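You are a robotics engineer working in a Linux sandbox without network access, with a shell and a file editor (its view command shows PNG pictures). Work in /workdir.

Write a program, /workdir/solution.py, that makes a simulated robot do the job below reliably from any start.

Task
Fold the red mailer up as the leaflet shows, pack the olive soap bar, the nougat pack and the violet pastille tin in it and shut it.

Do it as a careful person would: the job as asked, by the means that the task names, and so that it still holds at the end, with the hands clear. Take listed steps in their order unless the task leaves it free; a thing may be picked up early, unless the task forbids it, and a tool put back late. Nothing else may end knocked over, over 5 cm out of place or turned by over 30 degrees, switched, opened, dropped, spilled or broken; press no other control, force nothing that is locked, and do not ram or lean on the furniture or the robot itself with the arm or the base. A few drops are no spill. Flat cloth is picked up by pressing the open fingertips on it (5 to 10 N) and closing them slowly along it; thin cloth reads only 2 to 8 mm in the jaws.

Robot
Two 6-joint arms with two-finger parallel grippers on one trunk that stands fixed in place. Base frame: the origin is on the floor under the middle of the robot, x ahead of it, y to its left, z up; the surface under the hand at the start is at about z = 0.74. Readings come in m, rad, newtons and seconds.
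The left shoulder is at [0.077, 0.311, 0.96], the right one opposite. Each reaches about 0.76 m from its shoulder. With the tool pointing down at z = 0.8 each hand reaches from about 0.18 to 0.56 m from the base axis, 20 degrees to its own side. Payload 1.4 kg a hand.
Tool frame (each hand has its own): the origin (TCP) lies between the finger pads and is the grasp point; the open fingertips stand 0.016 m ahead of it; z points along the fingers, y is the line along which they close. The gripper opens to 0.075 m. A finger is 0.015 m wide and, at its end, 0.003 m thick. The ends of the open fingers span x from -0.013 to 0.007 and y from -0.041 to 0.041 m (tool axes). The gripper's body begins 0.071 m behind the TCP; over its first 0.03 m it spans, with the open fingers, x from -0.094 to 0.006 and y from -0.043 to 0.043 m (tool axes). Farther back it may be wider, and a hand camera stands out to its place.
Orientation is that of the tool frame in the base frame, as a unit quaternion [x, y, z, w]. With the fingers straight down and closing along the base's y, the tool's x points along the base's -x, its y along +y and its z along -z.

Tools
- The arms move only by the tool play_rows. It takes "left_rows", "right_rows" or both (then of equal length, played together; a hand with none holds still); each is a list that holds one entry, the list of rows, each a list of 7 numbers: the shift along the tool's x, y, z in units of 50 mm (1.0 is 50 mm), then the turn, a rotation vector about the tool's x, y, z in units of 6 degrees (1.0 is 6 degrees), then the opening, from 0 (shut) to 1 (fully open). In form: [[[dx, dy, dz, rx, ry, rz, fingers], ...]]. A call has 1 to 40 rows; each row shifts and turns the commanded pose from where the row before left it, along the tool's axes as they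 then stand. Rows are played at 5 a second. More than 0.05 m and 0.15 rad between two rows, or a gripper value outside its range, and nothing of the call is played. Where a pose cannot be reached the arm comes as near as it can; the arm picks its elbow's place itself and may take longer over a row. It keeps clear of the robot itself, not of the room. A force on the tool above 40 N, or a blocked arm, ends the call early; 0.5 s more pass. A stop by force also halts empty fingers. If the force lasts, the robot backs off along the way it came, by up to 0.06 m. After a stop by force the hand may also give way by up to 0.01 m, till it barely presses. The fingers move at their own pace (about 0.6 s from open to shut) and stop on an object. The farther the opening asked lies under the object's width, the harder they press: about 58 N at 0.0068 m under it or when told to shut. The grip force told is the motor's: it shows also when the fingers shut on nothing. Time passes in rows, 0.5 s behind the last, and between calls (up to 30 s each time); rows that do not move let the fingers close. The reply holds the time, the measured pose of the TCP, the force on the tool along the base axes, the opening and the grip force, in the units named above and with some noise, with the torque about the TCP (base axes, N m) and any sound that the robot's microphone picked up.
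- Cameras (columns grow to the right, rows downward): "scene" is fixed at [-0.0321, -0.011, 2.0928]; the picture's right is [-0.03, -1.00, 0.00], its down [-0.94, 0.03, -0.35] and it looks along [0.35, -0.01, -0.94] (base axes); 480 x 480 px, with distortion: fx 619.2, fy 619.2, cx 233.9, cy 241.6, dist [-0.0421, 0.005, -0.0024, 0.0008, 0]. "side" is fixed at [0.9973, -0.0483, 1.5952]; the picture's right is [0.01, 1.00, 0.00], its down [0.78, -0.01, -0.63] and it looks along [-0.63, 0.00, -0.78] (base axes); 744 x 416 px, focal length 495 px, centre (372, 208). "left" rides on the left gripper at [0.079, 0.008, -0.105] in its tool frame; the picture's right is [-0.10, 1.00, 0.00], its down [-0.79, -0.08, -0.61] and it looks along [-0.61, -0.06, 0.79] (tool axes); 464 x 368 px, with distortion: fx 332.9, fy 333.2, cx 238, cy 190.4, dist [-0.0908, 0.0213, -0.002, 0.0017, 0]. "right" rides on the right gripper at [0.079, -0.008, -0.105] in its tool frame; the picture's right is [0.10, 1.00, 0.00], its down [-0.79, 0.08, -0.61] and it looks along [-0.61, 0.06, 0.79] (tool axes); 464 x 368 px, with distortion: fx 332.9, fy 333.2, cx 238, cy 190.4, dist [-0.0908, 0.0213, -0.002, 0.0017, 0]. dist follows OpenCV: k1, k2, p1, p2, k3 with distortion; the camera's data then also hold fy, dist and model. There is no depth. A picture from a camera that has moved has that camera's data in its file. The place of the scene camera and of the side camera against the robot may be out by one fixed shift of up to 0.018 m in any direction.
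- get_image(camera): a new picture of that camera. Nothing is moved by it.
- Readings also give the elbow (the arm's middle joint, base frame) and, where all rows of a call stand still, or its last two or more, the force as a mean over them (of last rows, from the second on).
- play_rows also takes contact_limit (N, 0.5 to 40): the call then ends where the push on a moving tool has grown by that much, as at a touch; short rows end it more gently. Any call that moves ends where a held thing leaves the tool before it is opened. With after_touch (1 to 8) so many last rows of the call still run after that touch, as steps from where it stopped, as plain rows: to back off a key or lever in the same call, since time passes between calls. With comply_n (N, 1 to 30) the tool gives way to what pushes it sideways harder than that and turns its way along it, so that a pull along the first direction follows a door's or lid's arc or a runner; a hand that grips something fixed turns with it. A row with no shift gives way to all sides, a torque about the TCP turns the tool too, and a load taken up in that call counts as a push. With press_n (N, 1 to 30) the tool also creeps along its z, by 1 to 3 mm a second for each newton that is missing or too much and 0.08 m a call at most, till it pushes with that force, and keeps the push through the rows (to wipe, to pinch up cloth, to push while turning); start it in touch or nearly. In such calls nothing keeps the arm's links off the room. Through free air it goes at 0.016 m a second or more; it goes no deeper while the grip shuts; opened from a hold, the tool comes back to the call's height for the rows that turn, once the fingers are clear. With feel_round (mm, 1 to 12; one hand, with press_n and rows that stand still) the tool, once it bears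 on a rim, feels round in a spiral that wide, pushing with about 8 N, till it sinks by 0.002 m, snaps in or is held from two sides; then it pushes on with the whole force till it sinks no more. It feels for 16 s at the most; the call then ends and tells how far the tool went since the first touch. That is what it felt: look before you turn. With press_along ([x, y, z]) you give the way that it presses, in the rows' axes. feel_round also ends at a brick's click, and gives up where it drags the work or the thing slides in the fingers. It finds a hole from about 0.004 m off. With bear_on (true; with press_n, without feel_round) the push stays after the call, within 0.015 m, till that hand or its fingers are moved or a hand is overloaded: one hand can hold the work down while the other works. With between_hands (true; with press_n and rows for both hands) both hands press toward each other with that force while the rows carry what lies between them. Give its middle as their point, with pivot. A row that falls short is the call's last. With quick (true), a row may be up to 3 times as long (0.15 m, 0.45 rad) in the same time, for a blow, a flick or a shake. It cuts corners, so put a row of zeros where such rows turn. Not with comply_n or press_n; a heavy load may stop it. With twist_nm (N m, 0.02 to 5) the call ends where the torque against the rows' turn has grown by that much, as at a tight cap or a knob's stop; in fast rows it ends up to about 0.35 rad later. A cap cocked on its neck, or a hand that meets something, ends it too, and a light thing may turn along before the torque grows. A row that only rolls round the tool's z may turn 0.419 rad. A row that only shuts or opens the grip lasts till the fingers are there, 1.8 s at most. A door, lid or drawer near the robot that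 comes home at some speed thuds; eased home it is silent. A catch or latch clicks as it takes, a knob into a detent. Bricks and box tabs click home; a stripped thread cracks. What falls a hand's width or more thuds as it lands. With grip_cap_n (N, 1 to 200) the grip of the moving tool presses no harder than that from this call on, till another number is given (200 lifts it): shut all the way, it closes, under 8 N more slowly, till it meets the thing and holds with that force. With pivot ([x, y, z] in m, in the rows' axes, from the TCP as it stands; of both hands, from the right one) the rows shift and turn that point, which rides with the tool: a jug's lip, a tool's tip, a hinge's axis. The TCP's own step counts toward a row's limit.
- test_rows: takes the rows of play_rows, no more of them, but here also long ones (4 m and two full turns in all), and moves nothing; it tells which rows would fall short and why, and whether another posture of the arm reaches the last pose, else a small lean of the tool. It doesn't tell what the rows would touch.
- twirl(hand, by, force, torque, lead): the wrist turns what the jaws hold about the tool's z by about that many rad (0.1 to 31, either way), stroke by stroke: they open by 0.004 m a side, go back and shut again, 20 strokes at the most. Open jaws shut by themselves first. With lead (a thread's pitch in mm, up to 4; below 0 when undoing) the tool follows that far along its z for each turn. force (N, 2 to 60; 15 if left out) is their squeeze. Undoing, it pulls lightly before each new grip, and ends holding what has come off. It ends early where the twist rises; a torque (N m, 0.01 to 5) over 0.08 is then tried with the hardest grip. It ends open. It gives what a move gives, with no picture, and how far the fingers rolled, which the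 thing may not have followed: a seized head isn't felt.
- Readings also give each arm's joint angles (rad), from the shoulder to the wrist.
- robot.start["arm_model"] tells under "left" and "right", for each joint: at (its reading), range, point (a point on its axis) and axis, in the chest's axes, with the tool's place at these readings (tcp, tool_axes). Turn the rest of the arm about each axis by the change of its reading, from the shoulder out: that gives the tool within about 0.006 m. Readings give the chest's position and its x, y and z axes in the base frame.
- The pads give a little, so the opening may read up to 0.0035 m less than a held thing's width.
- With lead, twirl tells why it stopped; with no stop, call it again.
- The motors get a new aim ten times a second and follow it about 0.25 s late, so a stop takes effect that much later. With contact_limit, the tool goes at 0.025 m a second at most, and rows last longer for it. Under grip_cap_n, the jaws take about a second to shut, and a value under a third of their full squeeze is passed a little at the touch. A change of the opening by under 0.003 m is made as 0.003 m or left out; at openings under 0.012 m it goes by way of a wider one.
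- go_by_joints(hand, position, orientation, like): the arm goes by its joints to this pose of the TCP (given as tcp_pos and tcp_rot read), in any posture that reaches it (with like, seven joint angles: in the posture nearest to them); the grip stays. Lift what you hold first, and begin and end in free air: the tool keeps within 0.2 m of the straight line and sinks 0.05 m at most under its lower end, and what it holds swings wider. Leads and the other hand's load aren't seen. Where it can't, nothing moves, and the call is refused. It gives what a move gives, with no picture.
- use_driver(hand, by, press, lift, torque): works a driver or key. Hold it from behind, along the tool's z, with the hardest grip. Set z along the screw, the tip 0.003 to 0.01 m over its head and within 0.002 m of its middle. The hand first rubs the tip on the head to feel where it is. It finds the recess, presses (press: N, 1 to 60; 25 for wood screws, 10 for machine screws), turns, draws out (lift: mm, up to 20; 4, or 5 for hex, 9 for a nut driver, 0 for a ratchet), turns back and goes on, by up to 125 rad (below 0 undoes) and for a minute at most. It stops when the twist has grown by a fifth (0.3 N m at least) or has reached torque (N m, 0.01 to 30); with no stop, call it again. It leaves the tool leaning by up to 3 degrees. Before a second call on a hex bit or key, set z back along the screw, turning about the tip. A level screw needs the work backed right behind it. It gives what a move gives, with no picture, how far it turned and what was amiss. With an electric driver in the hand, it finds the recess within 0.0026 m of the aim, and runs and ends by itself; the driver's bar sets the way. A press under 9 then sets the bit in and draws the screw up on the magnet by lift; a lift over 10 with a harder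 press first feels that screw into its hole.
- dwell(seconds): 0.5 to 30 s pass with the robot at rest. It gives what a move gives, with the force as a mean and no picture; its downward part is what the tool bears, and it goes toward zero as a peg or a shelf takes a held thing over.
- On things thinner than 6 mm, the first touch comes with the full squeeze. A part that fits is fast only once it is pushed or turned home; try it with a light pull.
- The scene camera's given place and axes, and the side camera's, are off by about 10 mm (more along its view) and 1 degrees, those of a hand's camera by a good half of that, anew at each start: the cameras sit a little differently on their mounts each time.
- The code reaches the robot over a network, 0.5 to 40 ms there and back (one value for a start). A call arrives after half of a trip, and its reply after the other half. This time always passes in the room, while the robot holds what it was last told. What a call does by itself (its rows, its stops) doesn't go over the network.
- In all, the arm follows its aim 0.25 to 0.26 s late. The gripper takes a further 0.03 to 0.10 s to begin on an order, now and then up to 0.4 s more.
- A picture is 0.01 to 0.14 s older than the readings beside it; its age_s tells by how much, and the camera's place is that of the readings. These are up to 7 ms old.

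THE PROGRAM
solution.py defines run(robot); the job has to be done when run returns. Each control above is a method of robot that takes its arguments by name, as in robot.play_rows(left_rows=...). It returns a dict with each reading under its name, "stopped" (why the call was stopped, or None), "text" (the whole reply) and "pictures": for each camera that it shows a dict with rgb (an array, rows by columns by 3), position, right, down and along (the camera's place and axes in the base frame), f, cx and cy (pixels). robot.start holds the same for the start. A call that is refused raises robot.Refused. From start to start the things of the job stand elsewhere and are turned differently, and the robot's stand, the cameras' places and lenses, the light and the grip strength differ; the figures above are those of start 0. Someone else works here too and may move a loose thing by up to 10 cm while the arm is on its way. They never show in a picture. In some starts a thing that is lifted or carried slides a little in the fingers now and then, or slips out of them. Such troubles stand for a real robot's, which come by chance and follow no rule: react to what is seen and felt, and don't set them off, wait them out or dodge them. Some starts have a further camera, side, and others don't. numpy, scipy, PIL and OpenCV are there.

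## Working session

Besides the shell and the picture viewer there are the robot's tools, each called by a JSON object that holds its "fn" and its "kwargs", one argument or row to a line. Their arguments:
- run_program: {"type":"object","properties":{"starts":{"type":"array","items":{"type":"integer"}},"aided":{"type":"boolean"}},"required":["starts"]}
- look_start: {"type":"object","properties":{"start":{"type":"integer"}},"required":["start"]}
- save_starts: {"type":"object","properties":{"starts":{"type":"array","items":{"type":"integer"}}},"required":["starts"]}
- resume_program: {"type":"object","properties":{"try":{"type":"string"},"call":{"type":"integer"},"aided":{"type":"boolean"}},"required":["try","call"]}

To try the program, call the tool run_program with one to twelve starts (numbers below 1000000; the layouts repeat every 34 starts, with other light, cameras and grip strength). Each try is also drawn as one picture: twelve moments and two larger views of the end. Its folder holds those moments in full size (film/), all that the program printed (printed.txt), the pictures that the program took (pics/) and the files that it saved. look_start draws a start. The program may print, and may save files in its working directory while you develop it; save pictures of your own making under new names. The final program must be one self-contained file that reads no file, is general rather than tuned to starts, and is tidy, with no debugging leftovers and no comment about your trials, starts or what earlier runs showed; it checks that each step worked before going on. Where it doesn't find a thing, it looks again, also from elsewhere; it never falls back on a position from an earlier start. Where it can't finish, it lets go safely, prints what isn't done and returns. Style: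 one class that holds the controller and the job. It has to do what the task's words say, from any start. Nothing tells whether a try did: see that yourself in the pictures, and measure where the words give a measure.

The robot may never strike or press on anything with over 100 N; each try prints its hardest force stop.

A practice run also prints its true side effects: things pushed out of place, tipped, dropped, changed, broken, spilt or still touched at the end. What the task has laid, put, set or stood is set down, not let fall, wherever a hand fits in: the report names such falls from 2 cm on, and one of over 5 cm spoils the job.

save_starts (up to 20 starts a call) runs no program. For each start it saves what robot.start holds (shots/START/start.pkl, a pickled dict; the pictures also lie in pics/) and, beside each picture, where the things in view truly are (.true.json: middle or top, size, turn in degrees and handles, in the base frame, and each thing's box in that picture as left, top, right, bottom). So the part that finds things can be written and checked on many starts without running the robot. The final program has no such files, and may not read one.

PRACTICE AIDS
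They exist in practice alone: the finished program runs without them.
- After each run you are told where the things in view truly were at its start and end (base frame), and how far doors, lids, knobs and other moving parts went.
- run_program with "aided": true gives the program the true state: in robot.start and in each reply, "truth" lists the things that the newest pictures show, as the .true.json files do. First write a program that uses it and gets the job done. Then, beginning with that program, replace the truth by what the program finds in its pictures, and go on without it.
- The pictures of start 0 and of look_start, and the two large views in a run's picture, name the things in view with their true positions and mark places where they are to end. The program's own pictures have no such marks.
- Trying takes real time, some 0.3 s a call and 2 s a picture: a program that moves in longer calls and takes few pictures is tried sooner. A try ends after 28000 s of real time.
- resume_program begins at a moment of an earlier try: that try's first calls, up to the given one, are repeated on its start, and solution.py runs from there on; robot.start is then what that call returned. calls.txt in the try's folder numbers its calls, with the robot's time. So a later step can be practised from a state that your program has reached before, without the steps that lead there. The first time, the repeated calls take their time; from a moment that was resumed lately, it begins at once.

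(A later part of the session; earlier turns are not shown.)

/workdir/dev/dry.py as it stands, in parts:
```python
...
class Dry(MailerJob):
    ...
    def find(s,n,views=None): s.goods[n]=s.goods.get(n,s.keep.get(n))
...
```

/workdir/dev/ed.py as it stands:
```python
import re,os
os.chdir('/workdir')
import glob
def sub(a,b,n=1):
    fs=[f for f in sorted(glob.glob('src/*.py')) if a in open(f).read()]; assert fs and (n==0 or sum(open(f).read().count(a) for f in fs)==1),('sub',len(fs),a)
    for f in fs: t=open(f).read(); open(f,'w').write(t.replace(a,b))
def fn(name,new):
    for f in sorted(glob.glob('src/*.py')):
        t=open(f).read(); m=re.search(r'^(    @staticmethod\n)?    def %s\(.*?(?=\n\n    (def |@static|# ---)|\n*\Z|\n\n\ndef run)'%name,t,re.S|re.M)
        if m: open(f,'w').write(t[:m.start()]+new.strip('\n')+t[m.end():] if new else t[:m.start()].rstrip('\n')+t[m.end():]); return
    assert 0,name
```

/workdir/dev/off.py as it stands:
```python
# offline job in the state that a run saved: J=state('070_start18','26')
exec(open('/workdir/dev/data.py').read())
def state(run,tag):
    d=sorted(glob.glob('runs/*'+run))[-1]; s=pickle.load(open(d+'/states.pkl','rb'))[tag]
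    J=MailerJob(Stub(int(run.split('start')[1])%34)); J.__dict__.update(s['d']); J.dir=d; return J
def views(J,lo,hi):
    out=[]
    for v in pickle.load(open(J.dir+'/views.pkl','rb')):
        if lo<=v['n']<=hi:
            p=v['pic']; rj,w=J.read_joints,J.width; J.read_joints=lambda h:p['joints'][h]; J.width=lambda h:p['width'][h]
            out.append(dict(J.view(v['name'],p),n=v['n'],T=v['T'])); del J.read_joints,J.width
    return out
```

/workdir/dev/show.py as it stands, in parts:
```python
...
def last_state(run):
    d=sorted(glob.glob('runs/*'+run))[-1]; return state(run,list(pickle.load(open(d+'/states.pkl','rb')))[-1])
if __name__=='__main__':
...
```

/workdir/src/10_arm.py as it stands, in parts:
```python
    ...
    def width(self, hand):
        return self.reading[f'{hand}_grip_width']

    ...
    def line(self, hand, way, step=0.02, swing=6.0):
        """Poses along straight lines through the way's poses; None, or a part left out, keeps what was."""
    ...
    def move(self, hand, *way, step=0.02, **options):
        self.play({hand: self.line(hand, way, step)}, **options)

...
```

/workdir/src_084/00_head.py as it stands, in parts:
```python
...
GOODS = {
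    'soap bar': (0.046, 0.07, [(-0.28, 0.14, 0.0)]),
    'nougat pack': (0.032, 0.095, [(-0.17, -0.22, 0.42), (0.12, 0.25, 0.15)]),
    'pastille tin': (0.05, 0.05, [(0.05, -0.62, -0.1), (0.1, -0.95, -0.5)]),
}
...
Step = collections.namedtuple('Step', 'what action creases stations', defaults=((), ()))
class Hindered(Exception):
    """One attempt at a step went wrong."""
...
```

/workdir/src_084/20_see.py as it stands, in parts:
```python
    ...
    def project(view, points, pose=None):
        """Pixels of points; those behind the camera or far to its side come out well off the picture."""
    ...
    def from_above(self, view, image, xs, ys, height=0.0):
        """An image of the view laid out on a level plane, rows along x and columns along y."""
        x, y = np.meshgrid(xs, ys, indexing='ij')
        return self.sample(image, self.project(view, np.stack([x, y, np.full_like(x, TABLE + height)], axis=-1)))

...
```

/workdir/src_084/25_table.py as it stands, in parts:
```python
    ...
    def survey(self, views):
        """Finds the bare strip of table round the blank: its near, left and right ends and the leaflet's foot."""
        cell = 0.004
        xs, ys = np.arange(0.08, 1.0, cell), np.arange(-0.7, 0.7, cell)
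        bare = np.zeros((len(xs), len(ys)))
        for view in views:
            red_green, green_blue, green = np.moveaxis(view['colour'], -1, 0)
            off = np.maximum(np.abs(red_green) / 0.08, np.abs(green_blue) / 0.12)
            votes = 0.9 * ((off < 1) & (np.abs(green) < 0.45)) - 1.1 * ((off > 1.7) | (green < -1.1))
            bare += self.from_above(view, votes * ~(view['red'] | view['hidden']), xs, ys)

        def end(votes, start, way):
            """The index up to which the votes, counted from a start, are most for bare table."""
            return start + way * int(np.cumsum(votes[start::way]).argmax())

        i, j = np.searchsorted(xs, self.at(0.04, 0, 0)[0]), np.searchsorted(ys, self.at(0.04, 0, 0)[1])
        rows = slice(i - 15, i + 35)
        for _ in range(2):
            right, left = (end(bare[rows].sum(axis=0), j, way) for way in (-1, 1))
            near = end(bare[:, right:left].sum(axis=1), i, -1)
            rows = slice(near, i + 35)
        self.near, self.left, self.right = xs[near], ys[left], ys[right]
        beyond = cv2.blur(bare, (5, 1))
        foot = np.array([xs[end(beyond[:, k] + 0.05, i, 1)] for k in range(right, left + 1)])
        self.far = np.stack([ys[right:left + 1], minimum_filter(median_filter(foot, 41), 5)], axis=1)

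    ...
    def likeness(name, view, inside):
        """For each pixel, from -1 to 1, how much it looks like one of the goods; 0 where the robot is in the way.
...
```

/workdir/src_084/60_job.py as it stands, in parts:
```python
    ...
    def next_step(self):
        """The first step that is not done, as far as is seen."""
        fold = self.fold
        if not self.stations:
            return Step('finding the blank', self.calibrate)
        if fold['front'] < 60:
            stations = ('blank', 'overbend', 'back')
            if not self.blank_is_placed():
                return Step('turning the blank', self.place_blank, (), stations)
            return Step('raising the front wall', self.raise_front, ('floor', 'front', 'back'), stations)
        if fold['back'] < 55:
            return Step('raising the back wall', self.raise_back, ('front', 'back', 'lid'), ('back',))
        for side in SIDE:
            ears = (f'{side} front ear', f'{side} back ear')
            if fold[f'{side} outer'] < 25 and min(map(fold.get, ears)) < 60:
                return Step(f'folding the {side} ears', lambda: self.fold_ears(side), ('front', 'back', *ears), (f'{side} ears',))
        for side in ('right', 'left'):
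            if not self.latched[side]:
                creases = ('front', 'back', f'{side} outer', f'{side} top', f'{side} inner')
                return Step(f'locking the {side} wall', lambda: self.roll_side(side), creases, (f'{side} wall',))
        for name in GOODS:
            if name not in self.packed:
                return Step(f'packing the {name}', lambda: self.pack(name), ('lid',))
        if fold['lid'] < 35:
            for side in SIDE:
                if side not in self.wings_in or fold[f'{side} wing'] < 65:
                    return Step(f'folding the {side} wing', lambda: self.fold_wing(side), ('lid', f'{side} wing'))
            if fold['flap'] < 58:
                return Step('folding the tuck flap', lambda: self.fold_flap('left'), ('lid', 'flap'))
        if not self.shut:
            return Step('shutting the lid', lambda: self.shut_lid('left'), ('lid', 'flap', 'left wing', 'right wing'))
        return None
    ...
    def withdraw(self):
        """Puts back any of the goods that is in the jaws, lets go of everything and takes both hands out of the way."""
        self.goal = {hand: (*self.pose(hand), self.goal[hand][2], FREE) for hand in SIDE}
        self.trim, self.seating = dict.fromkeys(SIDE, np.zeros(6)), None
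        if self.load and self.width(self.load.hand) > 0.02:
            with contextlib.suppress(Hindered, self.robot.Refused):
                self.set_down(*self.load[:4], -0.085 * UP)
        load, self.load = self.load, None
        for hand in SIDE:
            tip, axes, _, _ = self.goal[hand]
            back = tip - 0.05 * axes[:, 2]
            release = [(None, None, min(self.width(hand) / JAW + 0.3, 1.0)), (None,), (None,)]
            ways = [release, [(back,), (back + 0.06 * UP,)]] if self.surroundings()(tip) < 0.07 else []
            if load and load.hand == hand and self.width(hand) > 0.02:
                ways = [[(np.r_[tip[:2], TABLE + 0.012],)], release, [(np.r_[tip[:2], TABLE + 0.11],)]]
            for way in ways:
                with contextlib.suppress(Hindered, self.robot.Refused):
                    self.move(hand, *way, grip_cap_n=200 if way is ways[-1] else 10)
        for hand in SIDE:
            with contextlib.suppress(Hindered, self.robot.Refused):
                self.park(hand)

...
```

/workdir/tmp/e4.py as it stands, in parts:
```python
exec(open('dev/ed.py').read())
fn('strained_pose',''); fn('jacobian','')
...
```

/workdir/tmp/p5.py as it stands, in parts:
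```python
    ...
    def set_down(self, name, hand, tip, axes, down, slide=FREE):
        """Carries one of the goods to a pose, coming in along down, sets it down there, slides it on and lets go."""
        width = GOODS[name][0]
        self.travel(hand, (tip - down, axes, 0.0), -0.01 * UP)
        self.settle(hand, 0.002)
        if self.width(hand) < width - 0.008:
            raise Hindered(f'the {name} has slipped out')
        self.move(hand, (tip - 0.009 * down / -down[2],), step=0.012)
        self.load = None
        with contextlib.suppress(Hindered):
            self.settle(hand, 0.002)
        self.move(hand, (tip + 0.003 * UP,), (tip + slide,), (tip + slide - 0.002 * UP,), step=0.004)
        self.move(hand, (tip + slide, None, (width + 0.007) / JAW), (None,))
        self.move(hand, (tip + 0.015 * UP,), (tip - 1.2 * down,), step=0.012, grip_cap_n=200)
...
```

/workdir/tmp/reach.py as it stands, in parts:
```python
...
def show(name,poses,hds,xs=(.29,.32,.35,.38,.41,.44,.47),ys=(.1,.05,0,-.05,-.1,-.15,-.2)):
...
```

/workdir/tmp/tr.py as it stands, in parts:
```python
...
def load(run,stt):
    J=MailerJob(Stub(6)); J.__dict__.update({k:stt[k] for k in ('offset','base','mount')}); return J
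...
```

View /workdir/tmp/m.png

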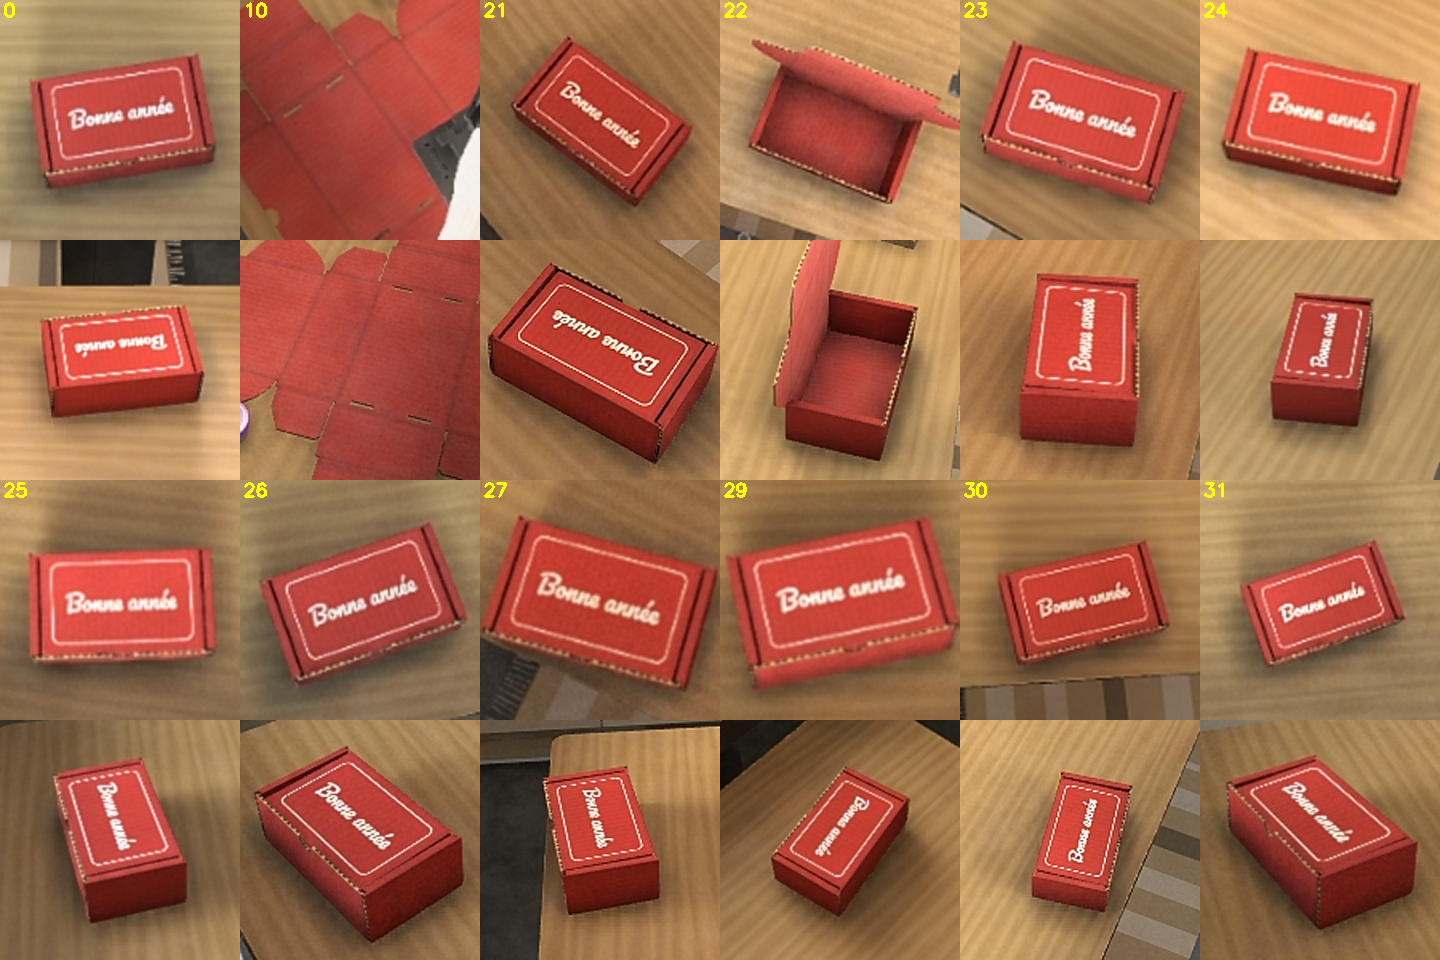

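```bash
cd /workdir && export OMP_NUM_THREADS=1; dev/lg 084 10 | cut -c1-260 | head -5; dev/lg 084 22 'packing soap' | cut -c1-420; dev/tr 084_start22 335 385 l | cut -c1-110; python3 - <<'E'
exec(open('/workdir/dev/show.py').read().split("if __name__")[0])
J=state('084_start10','2'); print(J.near,J.left,J.right,J.far[::12].round(3).tolist(),J.wood)
V=views(J,30,48); print([(v['n'],v['name']) for v in V])
t=lambda a:cv2.cvtColor(((a+1)*127).astype('u1'),cv2.COLOR_GRAY2BGR)
tiles=[]
for v in V[:4]:
    c=J.project(v,np.array([.47,.3,.757])).astype(int); L=J.likeness('soap bar',v,False)
    ok=(c>5).all() and c[0]<L.shape[1]-5 and c[1]<L.shape[0]-5
    print(v['n'],v['name'],c,ok and v['colour'][c[1]-2:c[1]+3,c[0]-2:c[0]+3].mean((0,1)).round(2))
    tiles.append(np.vstack([cv2.resize(v['rgb'][...,::-1],(380,300)),cv2.resize(t(L),(380,300))]))
cv2.imwrite('tmp/m.png',np.hstack(tiles))
E
```

```text
== 084_start10
#30 2 finding soap bar | o soap unseen ss | o soap unseen s | o soap unseen s | o soap unseen l | o soap unseen l | o soap unseen l | o soap unseen r | o soap unseen r | o soap unseen r
#46 !! While finding the soap bar: the soap bar is nowhere to be seen | = B(326 45 4) 
#52 3 finding soap bar | o soap unseen ss | o soap unseen s | o soap unseen s | o soap unseen l | o soap unseen l | o soap unseen l | o soap unseen r | o soap unseen r | o soap unseen r
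#67 !! While finding the soap bar: the soap bar is nowhere to be seen | = B(326 45 4) 
== 084_start22
#283 13 packing soap bar | = B(420 -67 10) e(-0 1 2) LT=93 | = B(411 -43 -3) d(11 -3 1) e(3 -1 1)
#300 !! While packing the soap bar: the soap bar is no longer where it was | = B(411 -43 -3) e(3 -1 1) lid=?/3
#308 14 packing soap bar
#319 15 packing soap bar
#345 16 packing soap bar | o soap l e(23 -13 6)
#349 !! While packing the soap bar: the soap bar is no longer where it was | = B(411 -43 -3) e(3 -1 1) lid=?/3
#356 17 packing soap bar | = B(411 -43 -3) e(3 -1 1) | o soap unseen ssl | o soap l e(20 -12 5) | = B(412 -42 -5) e(4 0 -1) | ~ STOP stopped in row 7 (left hand): the held thing left the tool; the commanded pose is now the measured one []
#377 !! While packing the soap bar: stopped in row 7 (left hand): the held thing left the tool; the commanded pose is now the measured one | = B(411 -43 -3) e(3 -1 1) lid=?/3
#384 18 packing soap bar | ~ SOUND thud, thud | = B(411 -43 -3) e(3 -1 1) | o soap unseen ssl | o soap unseen ss | o soap unseen s | o soap unseen s | o soap unseen l | o soap unseen l | o soap unseen r | o soap unseen r | o soap unseen r
#402 !! While packing the soap bar: the soap bar is nowhere to be seen | ABORT mishaps | clock 879.4 real 1457 cpu 78
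#335 l at [25 277 47] err [-1 -1 4] F [-2 1 0] cmdF [0 0 0] w 47.2
#336 l at [26 278 42] err [-0 0 -1] F [-0 -1 1] cmdF [0 0 0] w 47.2
#337 l at [26 279 20] err [-0 1 8] F [-5 1 6] cmdF [0 0 0] w 45.9
#338 l at [27 279 20] err [1 1 8] F [-4 1 10] cmdF [0 0 0] w 45.9
#339 l at [27 279 19] err [1 1 7] F [-4 0 12] cmdF [0 0 0] w 45.9
#340 l at [28 278 19] err [2 -0 18] F [-7 2 18] cmdF [0 0 0] w 45.9
#341 l at [35 278 19] err [9 0 16] F [-6 -0 16] cmdF [0 0 0] w 52.8
#342 l at [26 278 31] err [-0 -0 -20] F [-1 -2 -2] cmdF [0 0 0] w 52.8
#343 l at [-487 542 220] err [-3 12 -10] F [-1 1 -0] cmdF [0 0 0] w 52.8
#348 l at [-6 290 45] err [2 -1 -9] F [-3 1 2] cmdF [0 0 0] w 74.8
#352 l at [-8 290 44] err [-1 0 -1] F [0 1 -2] cmdF [0 0 0] w 74.8
#353 l at [-33 300 142] err [-2 -1 -4] F [-0 0 -4] cmdF [0 0 0] w 74.8
#357 l at [-59 51 168] err [-1 0 3] F [2 -1 0] cmdF [0 0 0] w 74.8
#364 l at [-7 290 54] err [1 0 1] F [-0 0 1] cmdF [0 0 0] w 74.8
#366 l at [37 270 33] err [-1 1 -1] F [-2 -0 1] cmdF [0 0 0] w 71.8
#367 l at [40 269 36] err [1 -0 1] F [-1 1 0] cmdF [0 0 0] w 71.8
#368 l at [39 270 34] err [0 0 -1] F [3 1 -0] cmdF [0 0 0] w 71.8
#369 l at [48 264 6] err [-6 1 -3] F [-2 -0 0] cmdF [0 0 -1] w 71.8
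#370 l at [48 264 6] err [-6 1 -3] F [-0 0 0] cmdF [0 0 -1] w 47.9
#371 l at [49 264 45] err [-4 1 -4] F [2 -1 -2] cmdF [0 0 0] w 47.9
#374 l at [-42 198 99] err [-2 -2 -1] F [-3 3 -2] cmdF [0 0 0] w 47.9
#375 l at [-6 26 104] err [-2 -4 3] F [-0 -1 0] cmdF [0 0 0] w 47.9
#376 l at [-4 30 99] err [0 -0 -2] F [-1 0 1] cmdF [0 0 0] w 47.9
#377 l at [-6 44 27] err [-2 -0 2] F [2 -1 0] cmdF [0 0 0] w 36.9
#380 l at [38 267 91] err [-1 3 0] F [2 -0 2] cmdF [0 0 0] w 17.0
#381 l at [39 263 91] err [-0 -2 0] F [1 0 1] cmdF [0 0 0] w 17.0
#385 l at [-56 47 163] err [2 -4 -2] F [-0 1 -0] cmdF [0 0 0] w 74.9
0.1800000000000001 0.34400000000000097 -0.33599999999999963 [[-0.336, 0.728], [-0.288, 0.716], [-0.24, 0.676], [-0.192, 0.676], [-0.144, 0.676], [-0.096, 0.672], [-0.048, 0.672], [0.0, 0.672], [0.048, 0.672], [0.096, 0.672], [0.144, 0.524], [0.192, 0.456], [0.24, 0.444], [0.288, 0.432], [0.336, 0.432]] {'scene': array([0.273296  , 0.44011685, 4.931962  ], dtype=float32), 'right': array([0.25573188, 0.4222247 , 5.4004936 ], dtype=float32), 'left': array([0.24861324, 0.42408246, 5.076381  ], dtype=float32), 'side': array([0.25868148, 0.42916107, 4.956087  ], dtype=float32)}
[(31, 'scene'), (32, 'side'), (35, 'left'), (37, 'left'), (39, 'left'), (42, 'right'), (44, 'right'), (46, 'right'), (47, 'scene'), (48, 'side')]
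31 scene [193 161] [-0.3   0.15  0.13]
32 side [286 345] [-0.29  0.12  0.15]
35 left [354  43] [-0.28  0.14  0.15]
37 left [323  28] [-0.28  0.15  0.1 ]
```

View /workdir/tmp/m.png

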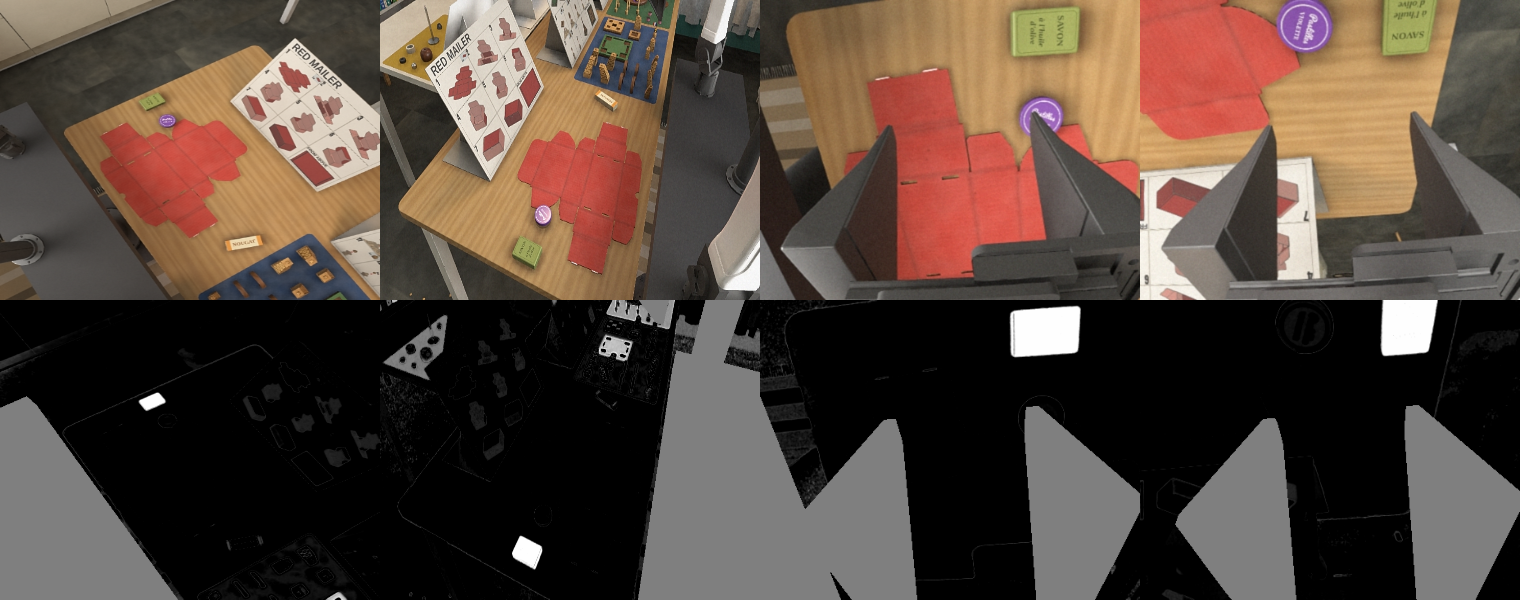

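```bash
cd /workdir && export OMP_NUM_THREADS=1; cat > tmp/sv.py <<'E'
exec(open('/workdir/dev/show.py').read().split("if __name__")[0])
import sys
tiles=[]
for run in sys.argv[1:]:
    J=state(run,'2'); n=pickle.load(open(J.dir+'/states.pkl','rb'))['2']['n']; V=views(J,0,n); old=J.far.copy(); keep={}
    def tr(f,e,a):
        if f.f_code.co_name=='survey':
            def t2(f,e,a):
                if e=='return': keep.update(f.f_locals)
                return t2
            return t2
    sys.settrace(tr); J.survey(V); sys.settrace(None)
    im=cv2.cvtColor(np.clip(128+40*keep['bare'],0,255).astype('u1'),cv2.COLOR_GRAY2BGR)
    for far,c in ((old,(0,0,255)),(J.far,(0,255,0))): cv2.polylines(im,[np.round(np.c_[(far[:,0]+.7)/.004,(far[:,1]-.08)/.004]).astype('i')],False,c)
    cv2.line(im,(0,int((J.near-.08)/.004)),(350,int((J.near-.08)/.004)),(255,0,0))
    im=im[::-1,::-1][20:,50:300].copy(); cv2.putText(im,run[-7:],(3,12),0,.4,(0,255,255)); tiles.append(im)
while len(tiles)>6 and len(tiles)%6: tiles.append(0*tiles[0])
cv2.imwrite('tmp/m.png',np.vstack([np.hstack(tiles[i:i+6]) for i in range(0,len(tiles),6)]))
E
python3 tmp/sv.py $(ls runs | grep "^08[34]")
```

```text
(no output)
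```

View /workdir/tmp/m.png

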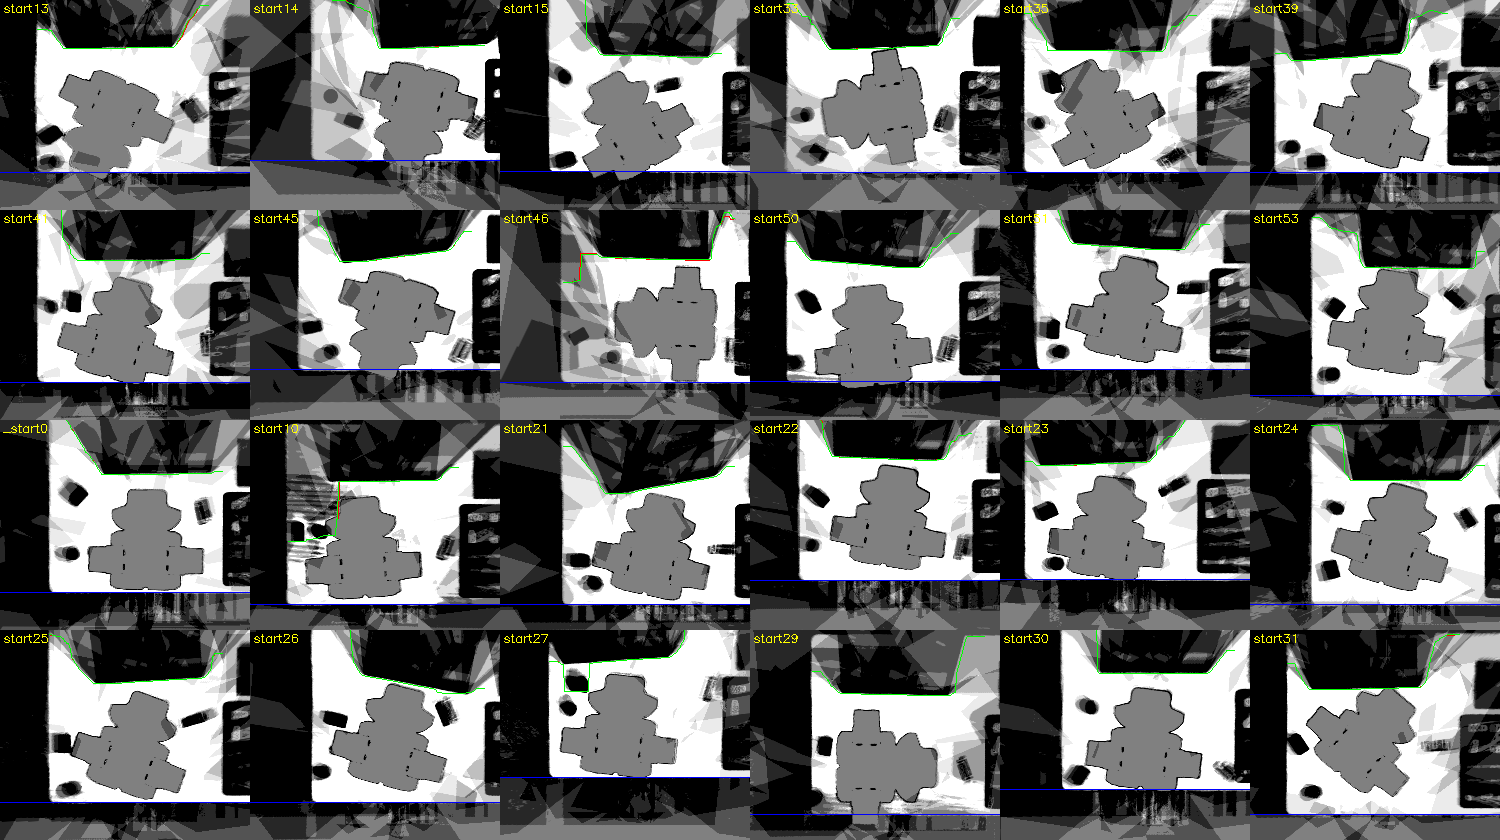

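```bash
cd /workdir && export OMP_NUM_THREADS=1; cat > tmp/e5.py <<'E'
exec(open('dev/ed.py').read())
sub("""        foot = np.array([xs[end(beyond[:, k] + 0.05, i, 1)] for k in range(right, left + 1)])""",
"""        foot = np.array([xs[end(beyond[:, k] + 0.05, near + int(0.41 / cell), 1)] for k in range(right, left + 1)])""")
sub("""        if self.width(hand) < width - 0.008:
            raise Hindered(f'the {name} has slipped out')
        self.move(hand, (tip - 0.009 * down / -down[2],), step=0.012)
        self.load = None
""","""        if self.width(hand) < 0.008:
            raise Hindered(f'the {name} has slipped out')
        self.load = None
        self.move(hand, (tip - 0.009 * down / -down[2],), step=0.012)
""")
sub("""        if self.load and self.width(self.load.hand) > 0.02:""","""        if self.load and self.width(self.load.hand) > 0.008:""")
sub("""            if load and load.hand == hand and self.width(hand) > 0.02:""","""            if load and load.hand == hand and self.width(hand) > 0.008:""")
sub("""        for name in GOODS:
            if name not in self.goods:
                return Step(f'finding the {name}', lambda: self.find(name))
""","")
sub("""            return Step('finding the blank', self.calibrate)
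""","""            return Step('finding the blank', self.calibrate)
        for name in GOODS:
            if name not in self.goods and name not in self.carried:
                return Step(f'finding the {name}', lambda: self.find(name))
""")
E
python3 tmp/e5.py; python3 - <<'E'
exec(open('/workdir/dev/show.py').read().split("if __name__")[0])
J=state('084_start10','2'); n=pickle.load(open(J.dir+'/states.pkl','rb'))['2']['n']
for v in views(J,0,n)[:5]:
    print(v['name'],[np.median([J.from_above(v,v['colour'][...,c],np.arange(x,x+.04,.004),np.arange(y,y+.04,.004)) for c in range(3)],axis=(1,2)).round(2).tolist() for x,y in ((.56,.27),(.38,.29),(.22,.25),(.55,-.2))])
E
grep -h SLACK runs/084*/log.txt | wc -l; grep SLACK runs/084*/log.txt | cut -c10-90 | head -20; dev/lg 084 29 'right wall' | head -4 | sed 's/stopped in row//g; s/the held thing left the tool; the commanded pose is now the measured one//g'| cut -c1-600;  dev/lg 084 21,24,26 'right wall' | grep "wall\|==" | sed 's/stopped in row//g; s/the held thing left the tool; the commanded pose is now the measured one//g'| cut -c1-500
```

```text
scene [[-0.009999999776482582, 0.0, 0.029999999329447746], [-0.019999999552965164, -0.0, -0.019999999552965164], [0.019999999552965164, 0.0, -0.3199999928474426], [0.0, -0.009999999776482582, 0.03999999910593033]]
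side [[-0.019999999552965164, -0.019999999552965164, 0.05999999865889549], [-0.019999999552965164, -0.019999999552965164, 0.009999999776482582], [0.009999999776482582, -0.05000000074505806, -0.28999999165534973], [-0.0, -0.009999999776482582, 0.03999999910593033]]
left [[0.0, 0.0, 0.0], [0.0, 0.0, 0.0], [0.0, 0.0, 0.0], [0.0, 0.0, 0.0]]
left [[0.0, 0.0, 0.0], [0.0, 0.0, 0.0], [0.0, 0.0, 0.0], [-0.05999999865889549, -0.4000000059604645, -0.8999999761581421]]
left [[0.0, 0.0, 0.0], [0.0, 0.0, 0.0], [0.0, 0.0, 0.0], [-0.009999999776482582, -0.019999999552965164, 0.05999999865889549]]
7
start23/log.txt:#1 ~ SLACK left 0.00783 0.003338
start23/log.txt:#17 ~ SLACK left 0.01045 0.007965
start23/log.txt:#242 ~ SLACK right 0.008167 0.006294
start23/log.txt:#290 ~ SLACK left 0.01067 0.02636
start24/log.txt:#296 ~ SLACK left 0.007451 0.01399
start24/log.txt:#626 ~ SLACK left 0.01542 0.03523
start31/log.txt:#529 ~ SLACK right 0.007631 0.01626
== 084_start29
#176 11 locking right wall | = B(411 -36 -0) LBE=85/95 | = B(440 -29 -16) d(-10 1 0) LBE=85/95 | = B(440 -28 -15) LBE=85/95 RO=49 | = B(442 -29 -16) front=91 back=87 LBE=85/95 | see nudged M [2 -0 2] 0 t0 | ~ STOP  2 (right hand):  [] | ~ SOUND click, click | = B(446 -28 -16) RO=90 RT=86 RI=93 | ~ STOP  7 (right hand): the force on the tool passed its limit at 40 N (the readings are from after the []
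#230 !! While locking the right wall:  7 (right hand): the force on the tool passed its limit at 40 N (the readings are from after the stop); the commanded pose is | = B(441 -43 -14) d(-5 -15 2) front=?/90 back=?/89 RO=?/90 RT=?/90 RI=?/90
#244 15 locking left wall | = B(441 -42 -14) RT=93 RI=86 | = B(427 -85 8) d(-3 5 0) | = B(427 -86 8) LO=49 | ~ STOP  2 (left hand):  [] | ~ SOUND click, click | = B(429 -87 8) LBE=90 LO=90 LT=84/90 LI=96/90 | = B(429 -86 8) LO=?/90 LT=?/90 LI=?/90
== 084_start21
#206 15 locking right wall | = B(410 -47 -1) | = B(440 -52 -16) d(-10 -2 -0) front=84 | = B(440 -51 -16) RO=49 | = B(440 -52 -16) front=92 back=87 | see nudged M [1 1 2] 0 t0 | ~ STOP  2 (right hand):  [] | ~ STOP  2 (right hand):  [] | ~ STOP  2 (right hand):  [] | ~ STOP  2 (right hand):  [] | ~ SOUND click, click | = B(445 -52 -16) RO=90 RT=78/90 RI=102/90 | = B(445 -52 -16) RO=?/90 RT=?/90 RI=?/90
#303 17 locking left wall | = B(445 -52 -16) RT=86/90 RI=94 | = B(400 -122 5) d(0 8 1) tilt2 | = B(400 -123 5) LO=49 | ~ STOP  2 (left hand):  [] | ~ SOUND click, click | = B(401 -125 4) LO=90 LT=81/90 LI=98/90 | = B(371 -77 -4) d(-30 48 -8) LO=?/90 LT=?/90 LI=?/90
== 084_start24
#191 12 locking right wall | = B(386 -45 -1) | = B(442 -23 -17) d(-8 -3 -1) front=84 | = B(443 -22 -16) RO=49 | = B(439 -12 -16) d(-4 11 0) front=92 back=87 LFE=71/91 | see nudged M [2 0 2] 0 t0 | ~ STOP  2 (right hand):  [] | ~ STOP  2 (right hand):  [] | ~ SOUND click, click | = B(446 -13 -15) d(8 -2 1) LFE=72/91 RFE=90 RO=90 RT=76/90 RI=104/90 | = B(447 -11 -15) RO=?/90 RT=?/90 RI=?/90
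#260 13 locking left wall | = B(447 -11 -15) LFE=72/91 RT=85/90 RI=94/90 | = B(415 -72 9) d(-5 8 1) LFE=72/91 | = B(416 -74 10) e(-2 -1 2) LFE=73/91 LO=?/14 LT=25/0 | = B(415 -72 9) LFE=73/91 | = B(411 -102 7) d(-4 -30 -1) tilt4 LFE=84/91 LO=15/25 LT=33/18
#289 !! While locking the left wall: the left side panel does not stay up | ~ SLACK left .007451 .01399 | = B(409 -103 8) back=?/89 LO=?/19 LT=?/21 LI=?/2
#305 17 locking left wall | = B(409 -102 8) | = B(419 -82 8) | = B(420 -82 8) LO=38 | = B(417 -72 10) d(-3 10 2) LFE=89 LO=50 LT=57/14 LI=37/79 | = B(417 -72 10) LO=?/50 LT=?/23 LI=?/87
#361 18 locking left wall | = B(417 -71 9) LI=37/87 | = B(419 -73 9) d(-1 7 1) LI=37/88 | ~ STOP  2 (left hand):  [] | ~ SOUND click, click | = B(419 -79 9) d(-1 -6 0) LO=90 LT=84/90 LI=95/90 | = B(418 -77 9) LO=?/90 LT=?/90 LI=?/90
== 084_start26
#242 17 locking right wall | = B(413 -44 -0) | = B(445 -42 -16) d(-5 -2 -0) front=83 | = B(443 -41 -16) RO=49 | = B(444 -42 -16) front=91 back=86 | see nudged M [3 2 2] 0 t0 | ~ STOP  2 (right hand):  [] | ~ SOUND click, click | = B(450 -38 -15) d(6 4 1) RBE=90 RO=90 RT=83/90 RI=96/90 | = B(450 -38 -15) RO=?/90 RT=?/90 RI=?/90
#297 18 locking left wall | = B(450 -38 -15) RT=93 RI=86/90 | = B(416 -128 9) | = B(416 -129 9) LO=49 | ~ STOP  2 (left hand):  [] | ~ SOUND click, click | = B(415 -129 9) back=89 LBE=90 LO=90 LT=82/90 LI=98/90 | = B(390 -79 7) d(-26 50 -2) LO=?/90 LT=?/90 LI=?/90
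```

```bash
cd /workdir; ls; wc -l src/*
```

```text
__pycache__
dev
pics
runs
shots
solution.py
src
src_074
src_076
src_082
src_083b
src_084
start0
tmp
   189 src/00_head.py
   218 src/10_arm.py
    22 src/15_hand.py
   115 src/17_route.py
   218 src/20_see.py
   130 src/22_track.py
   136 src/25_table.py
   149 src/30_cal.py
   251 src/40_fold.py
    62 src/42_plan.py
   243 src/45_goods.py
   367 src/50_steps.py
   114 src/60_job.py
  2214 total
```

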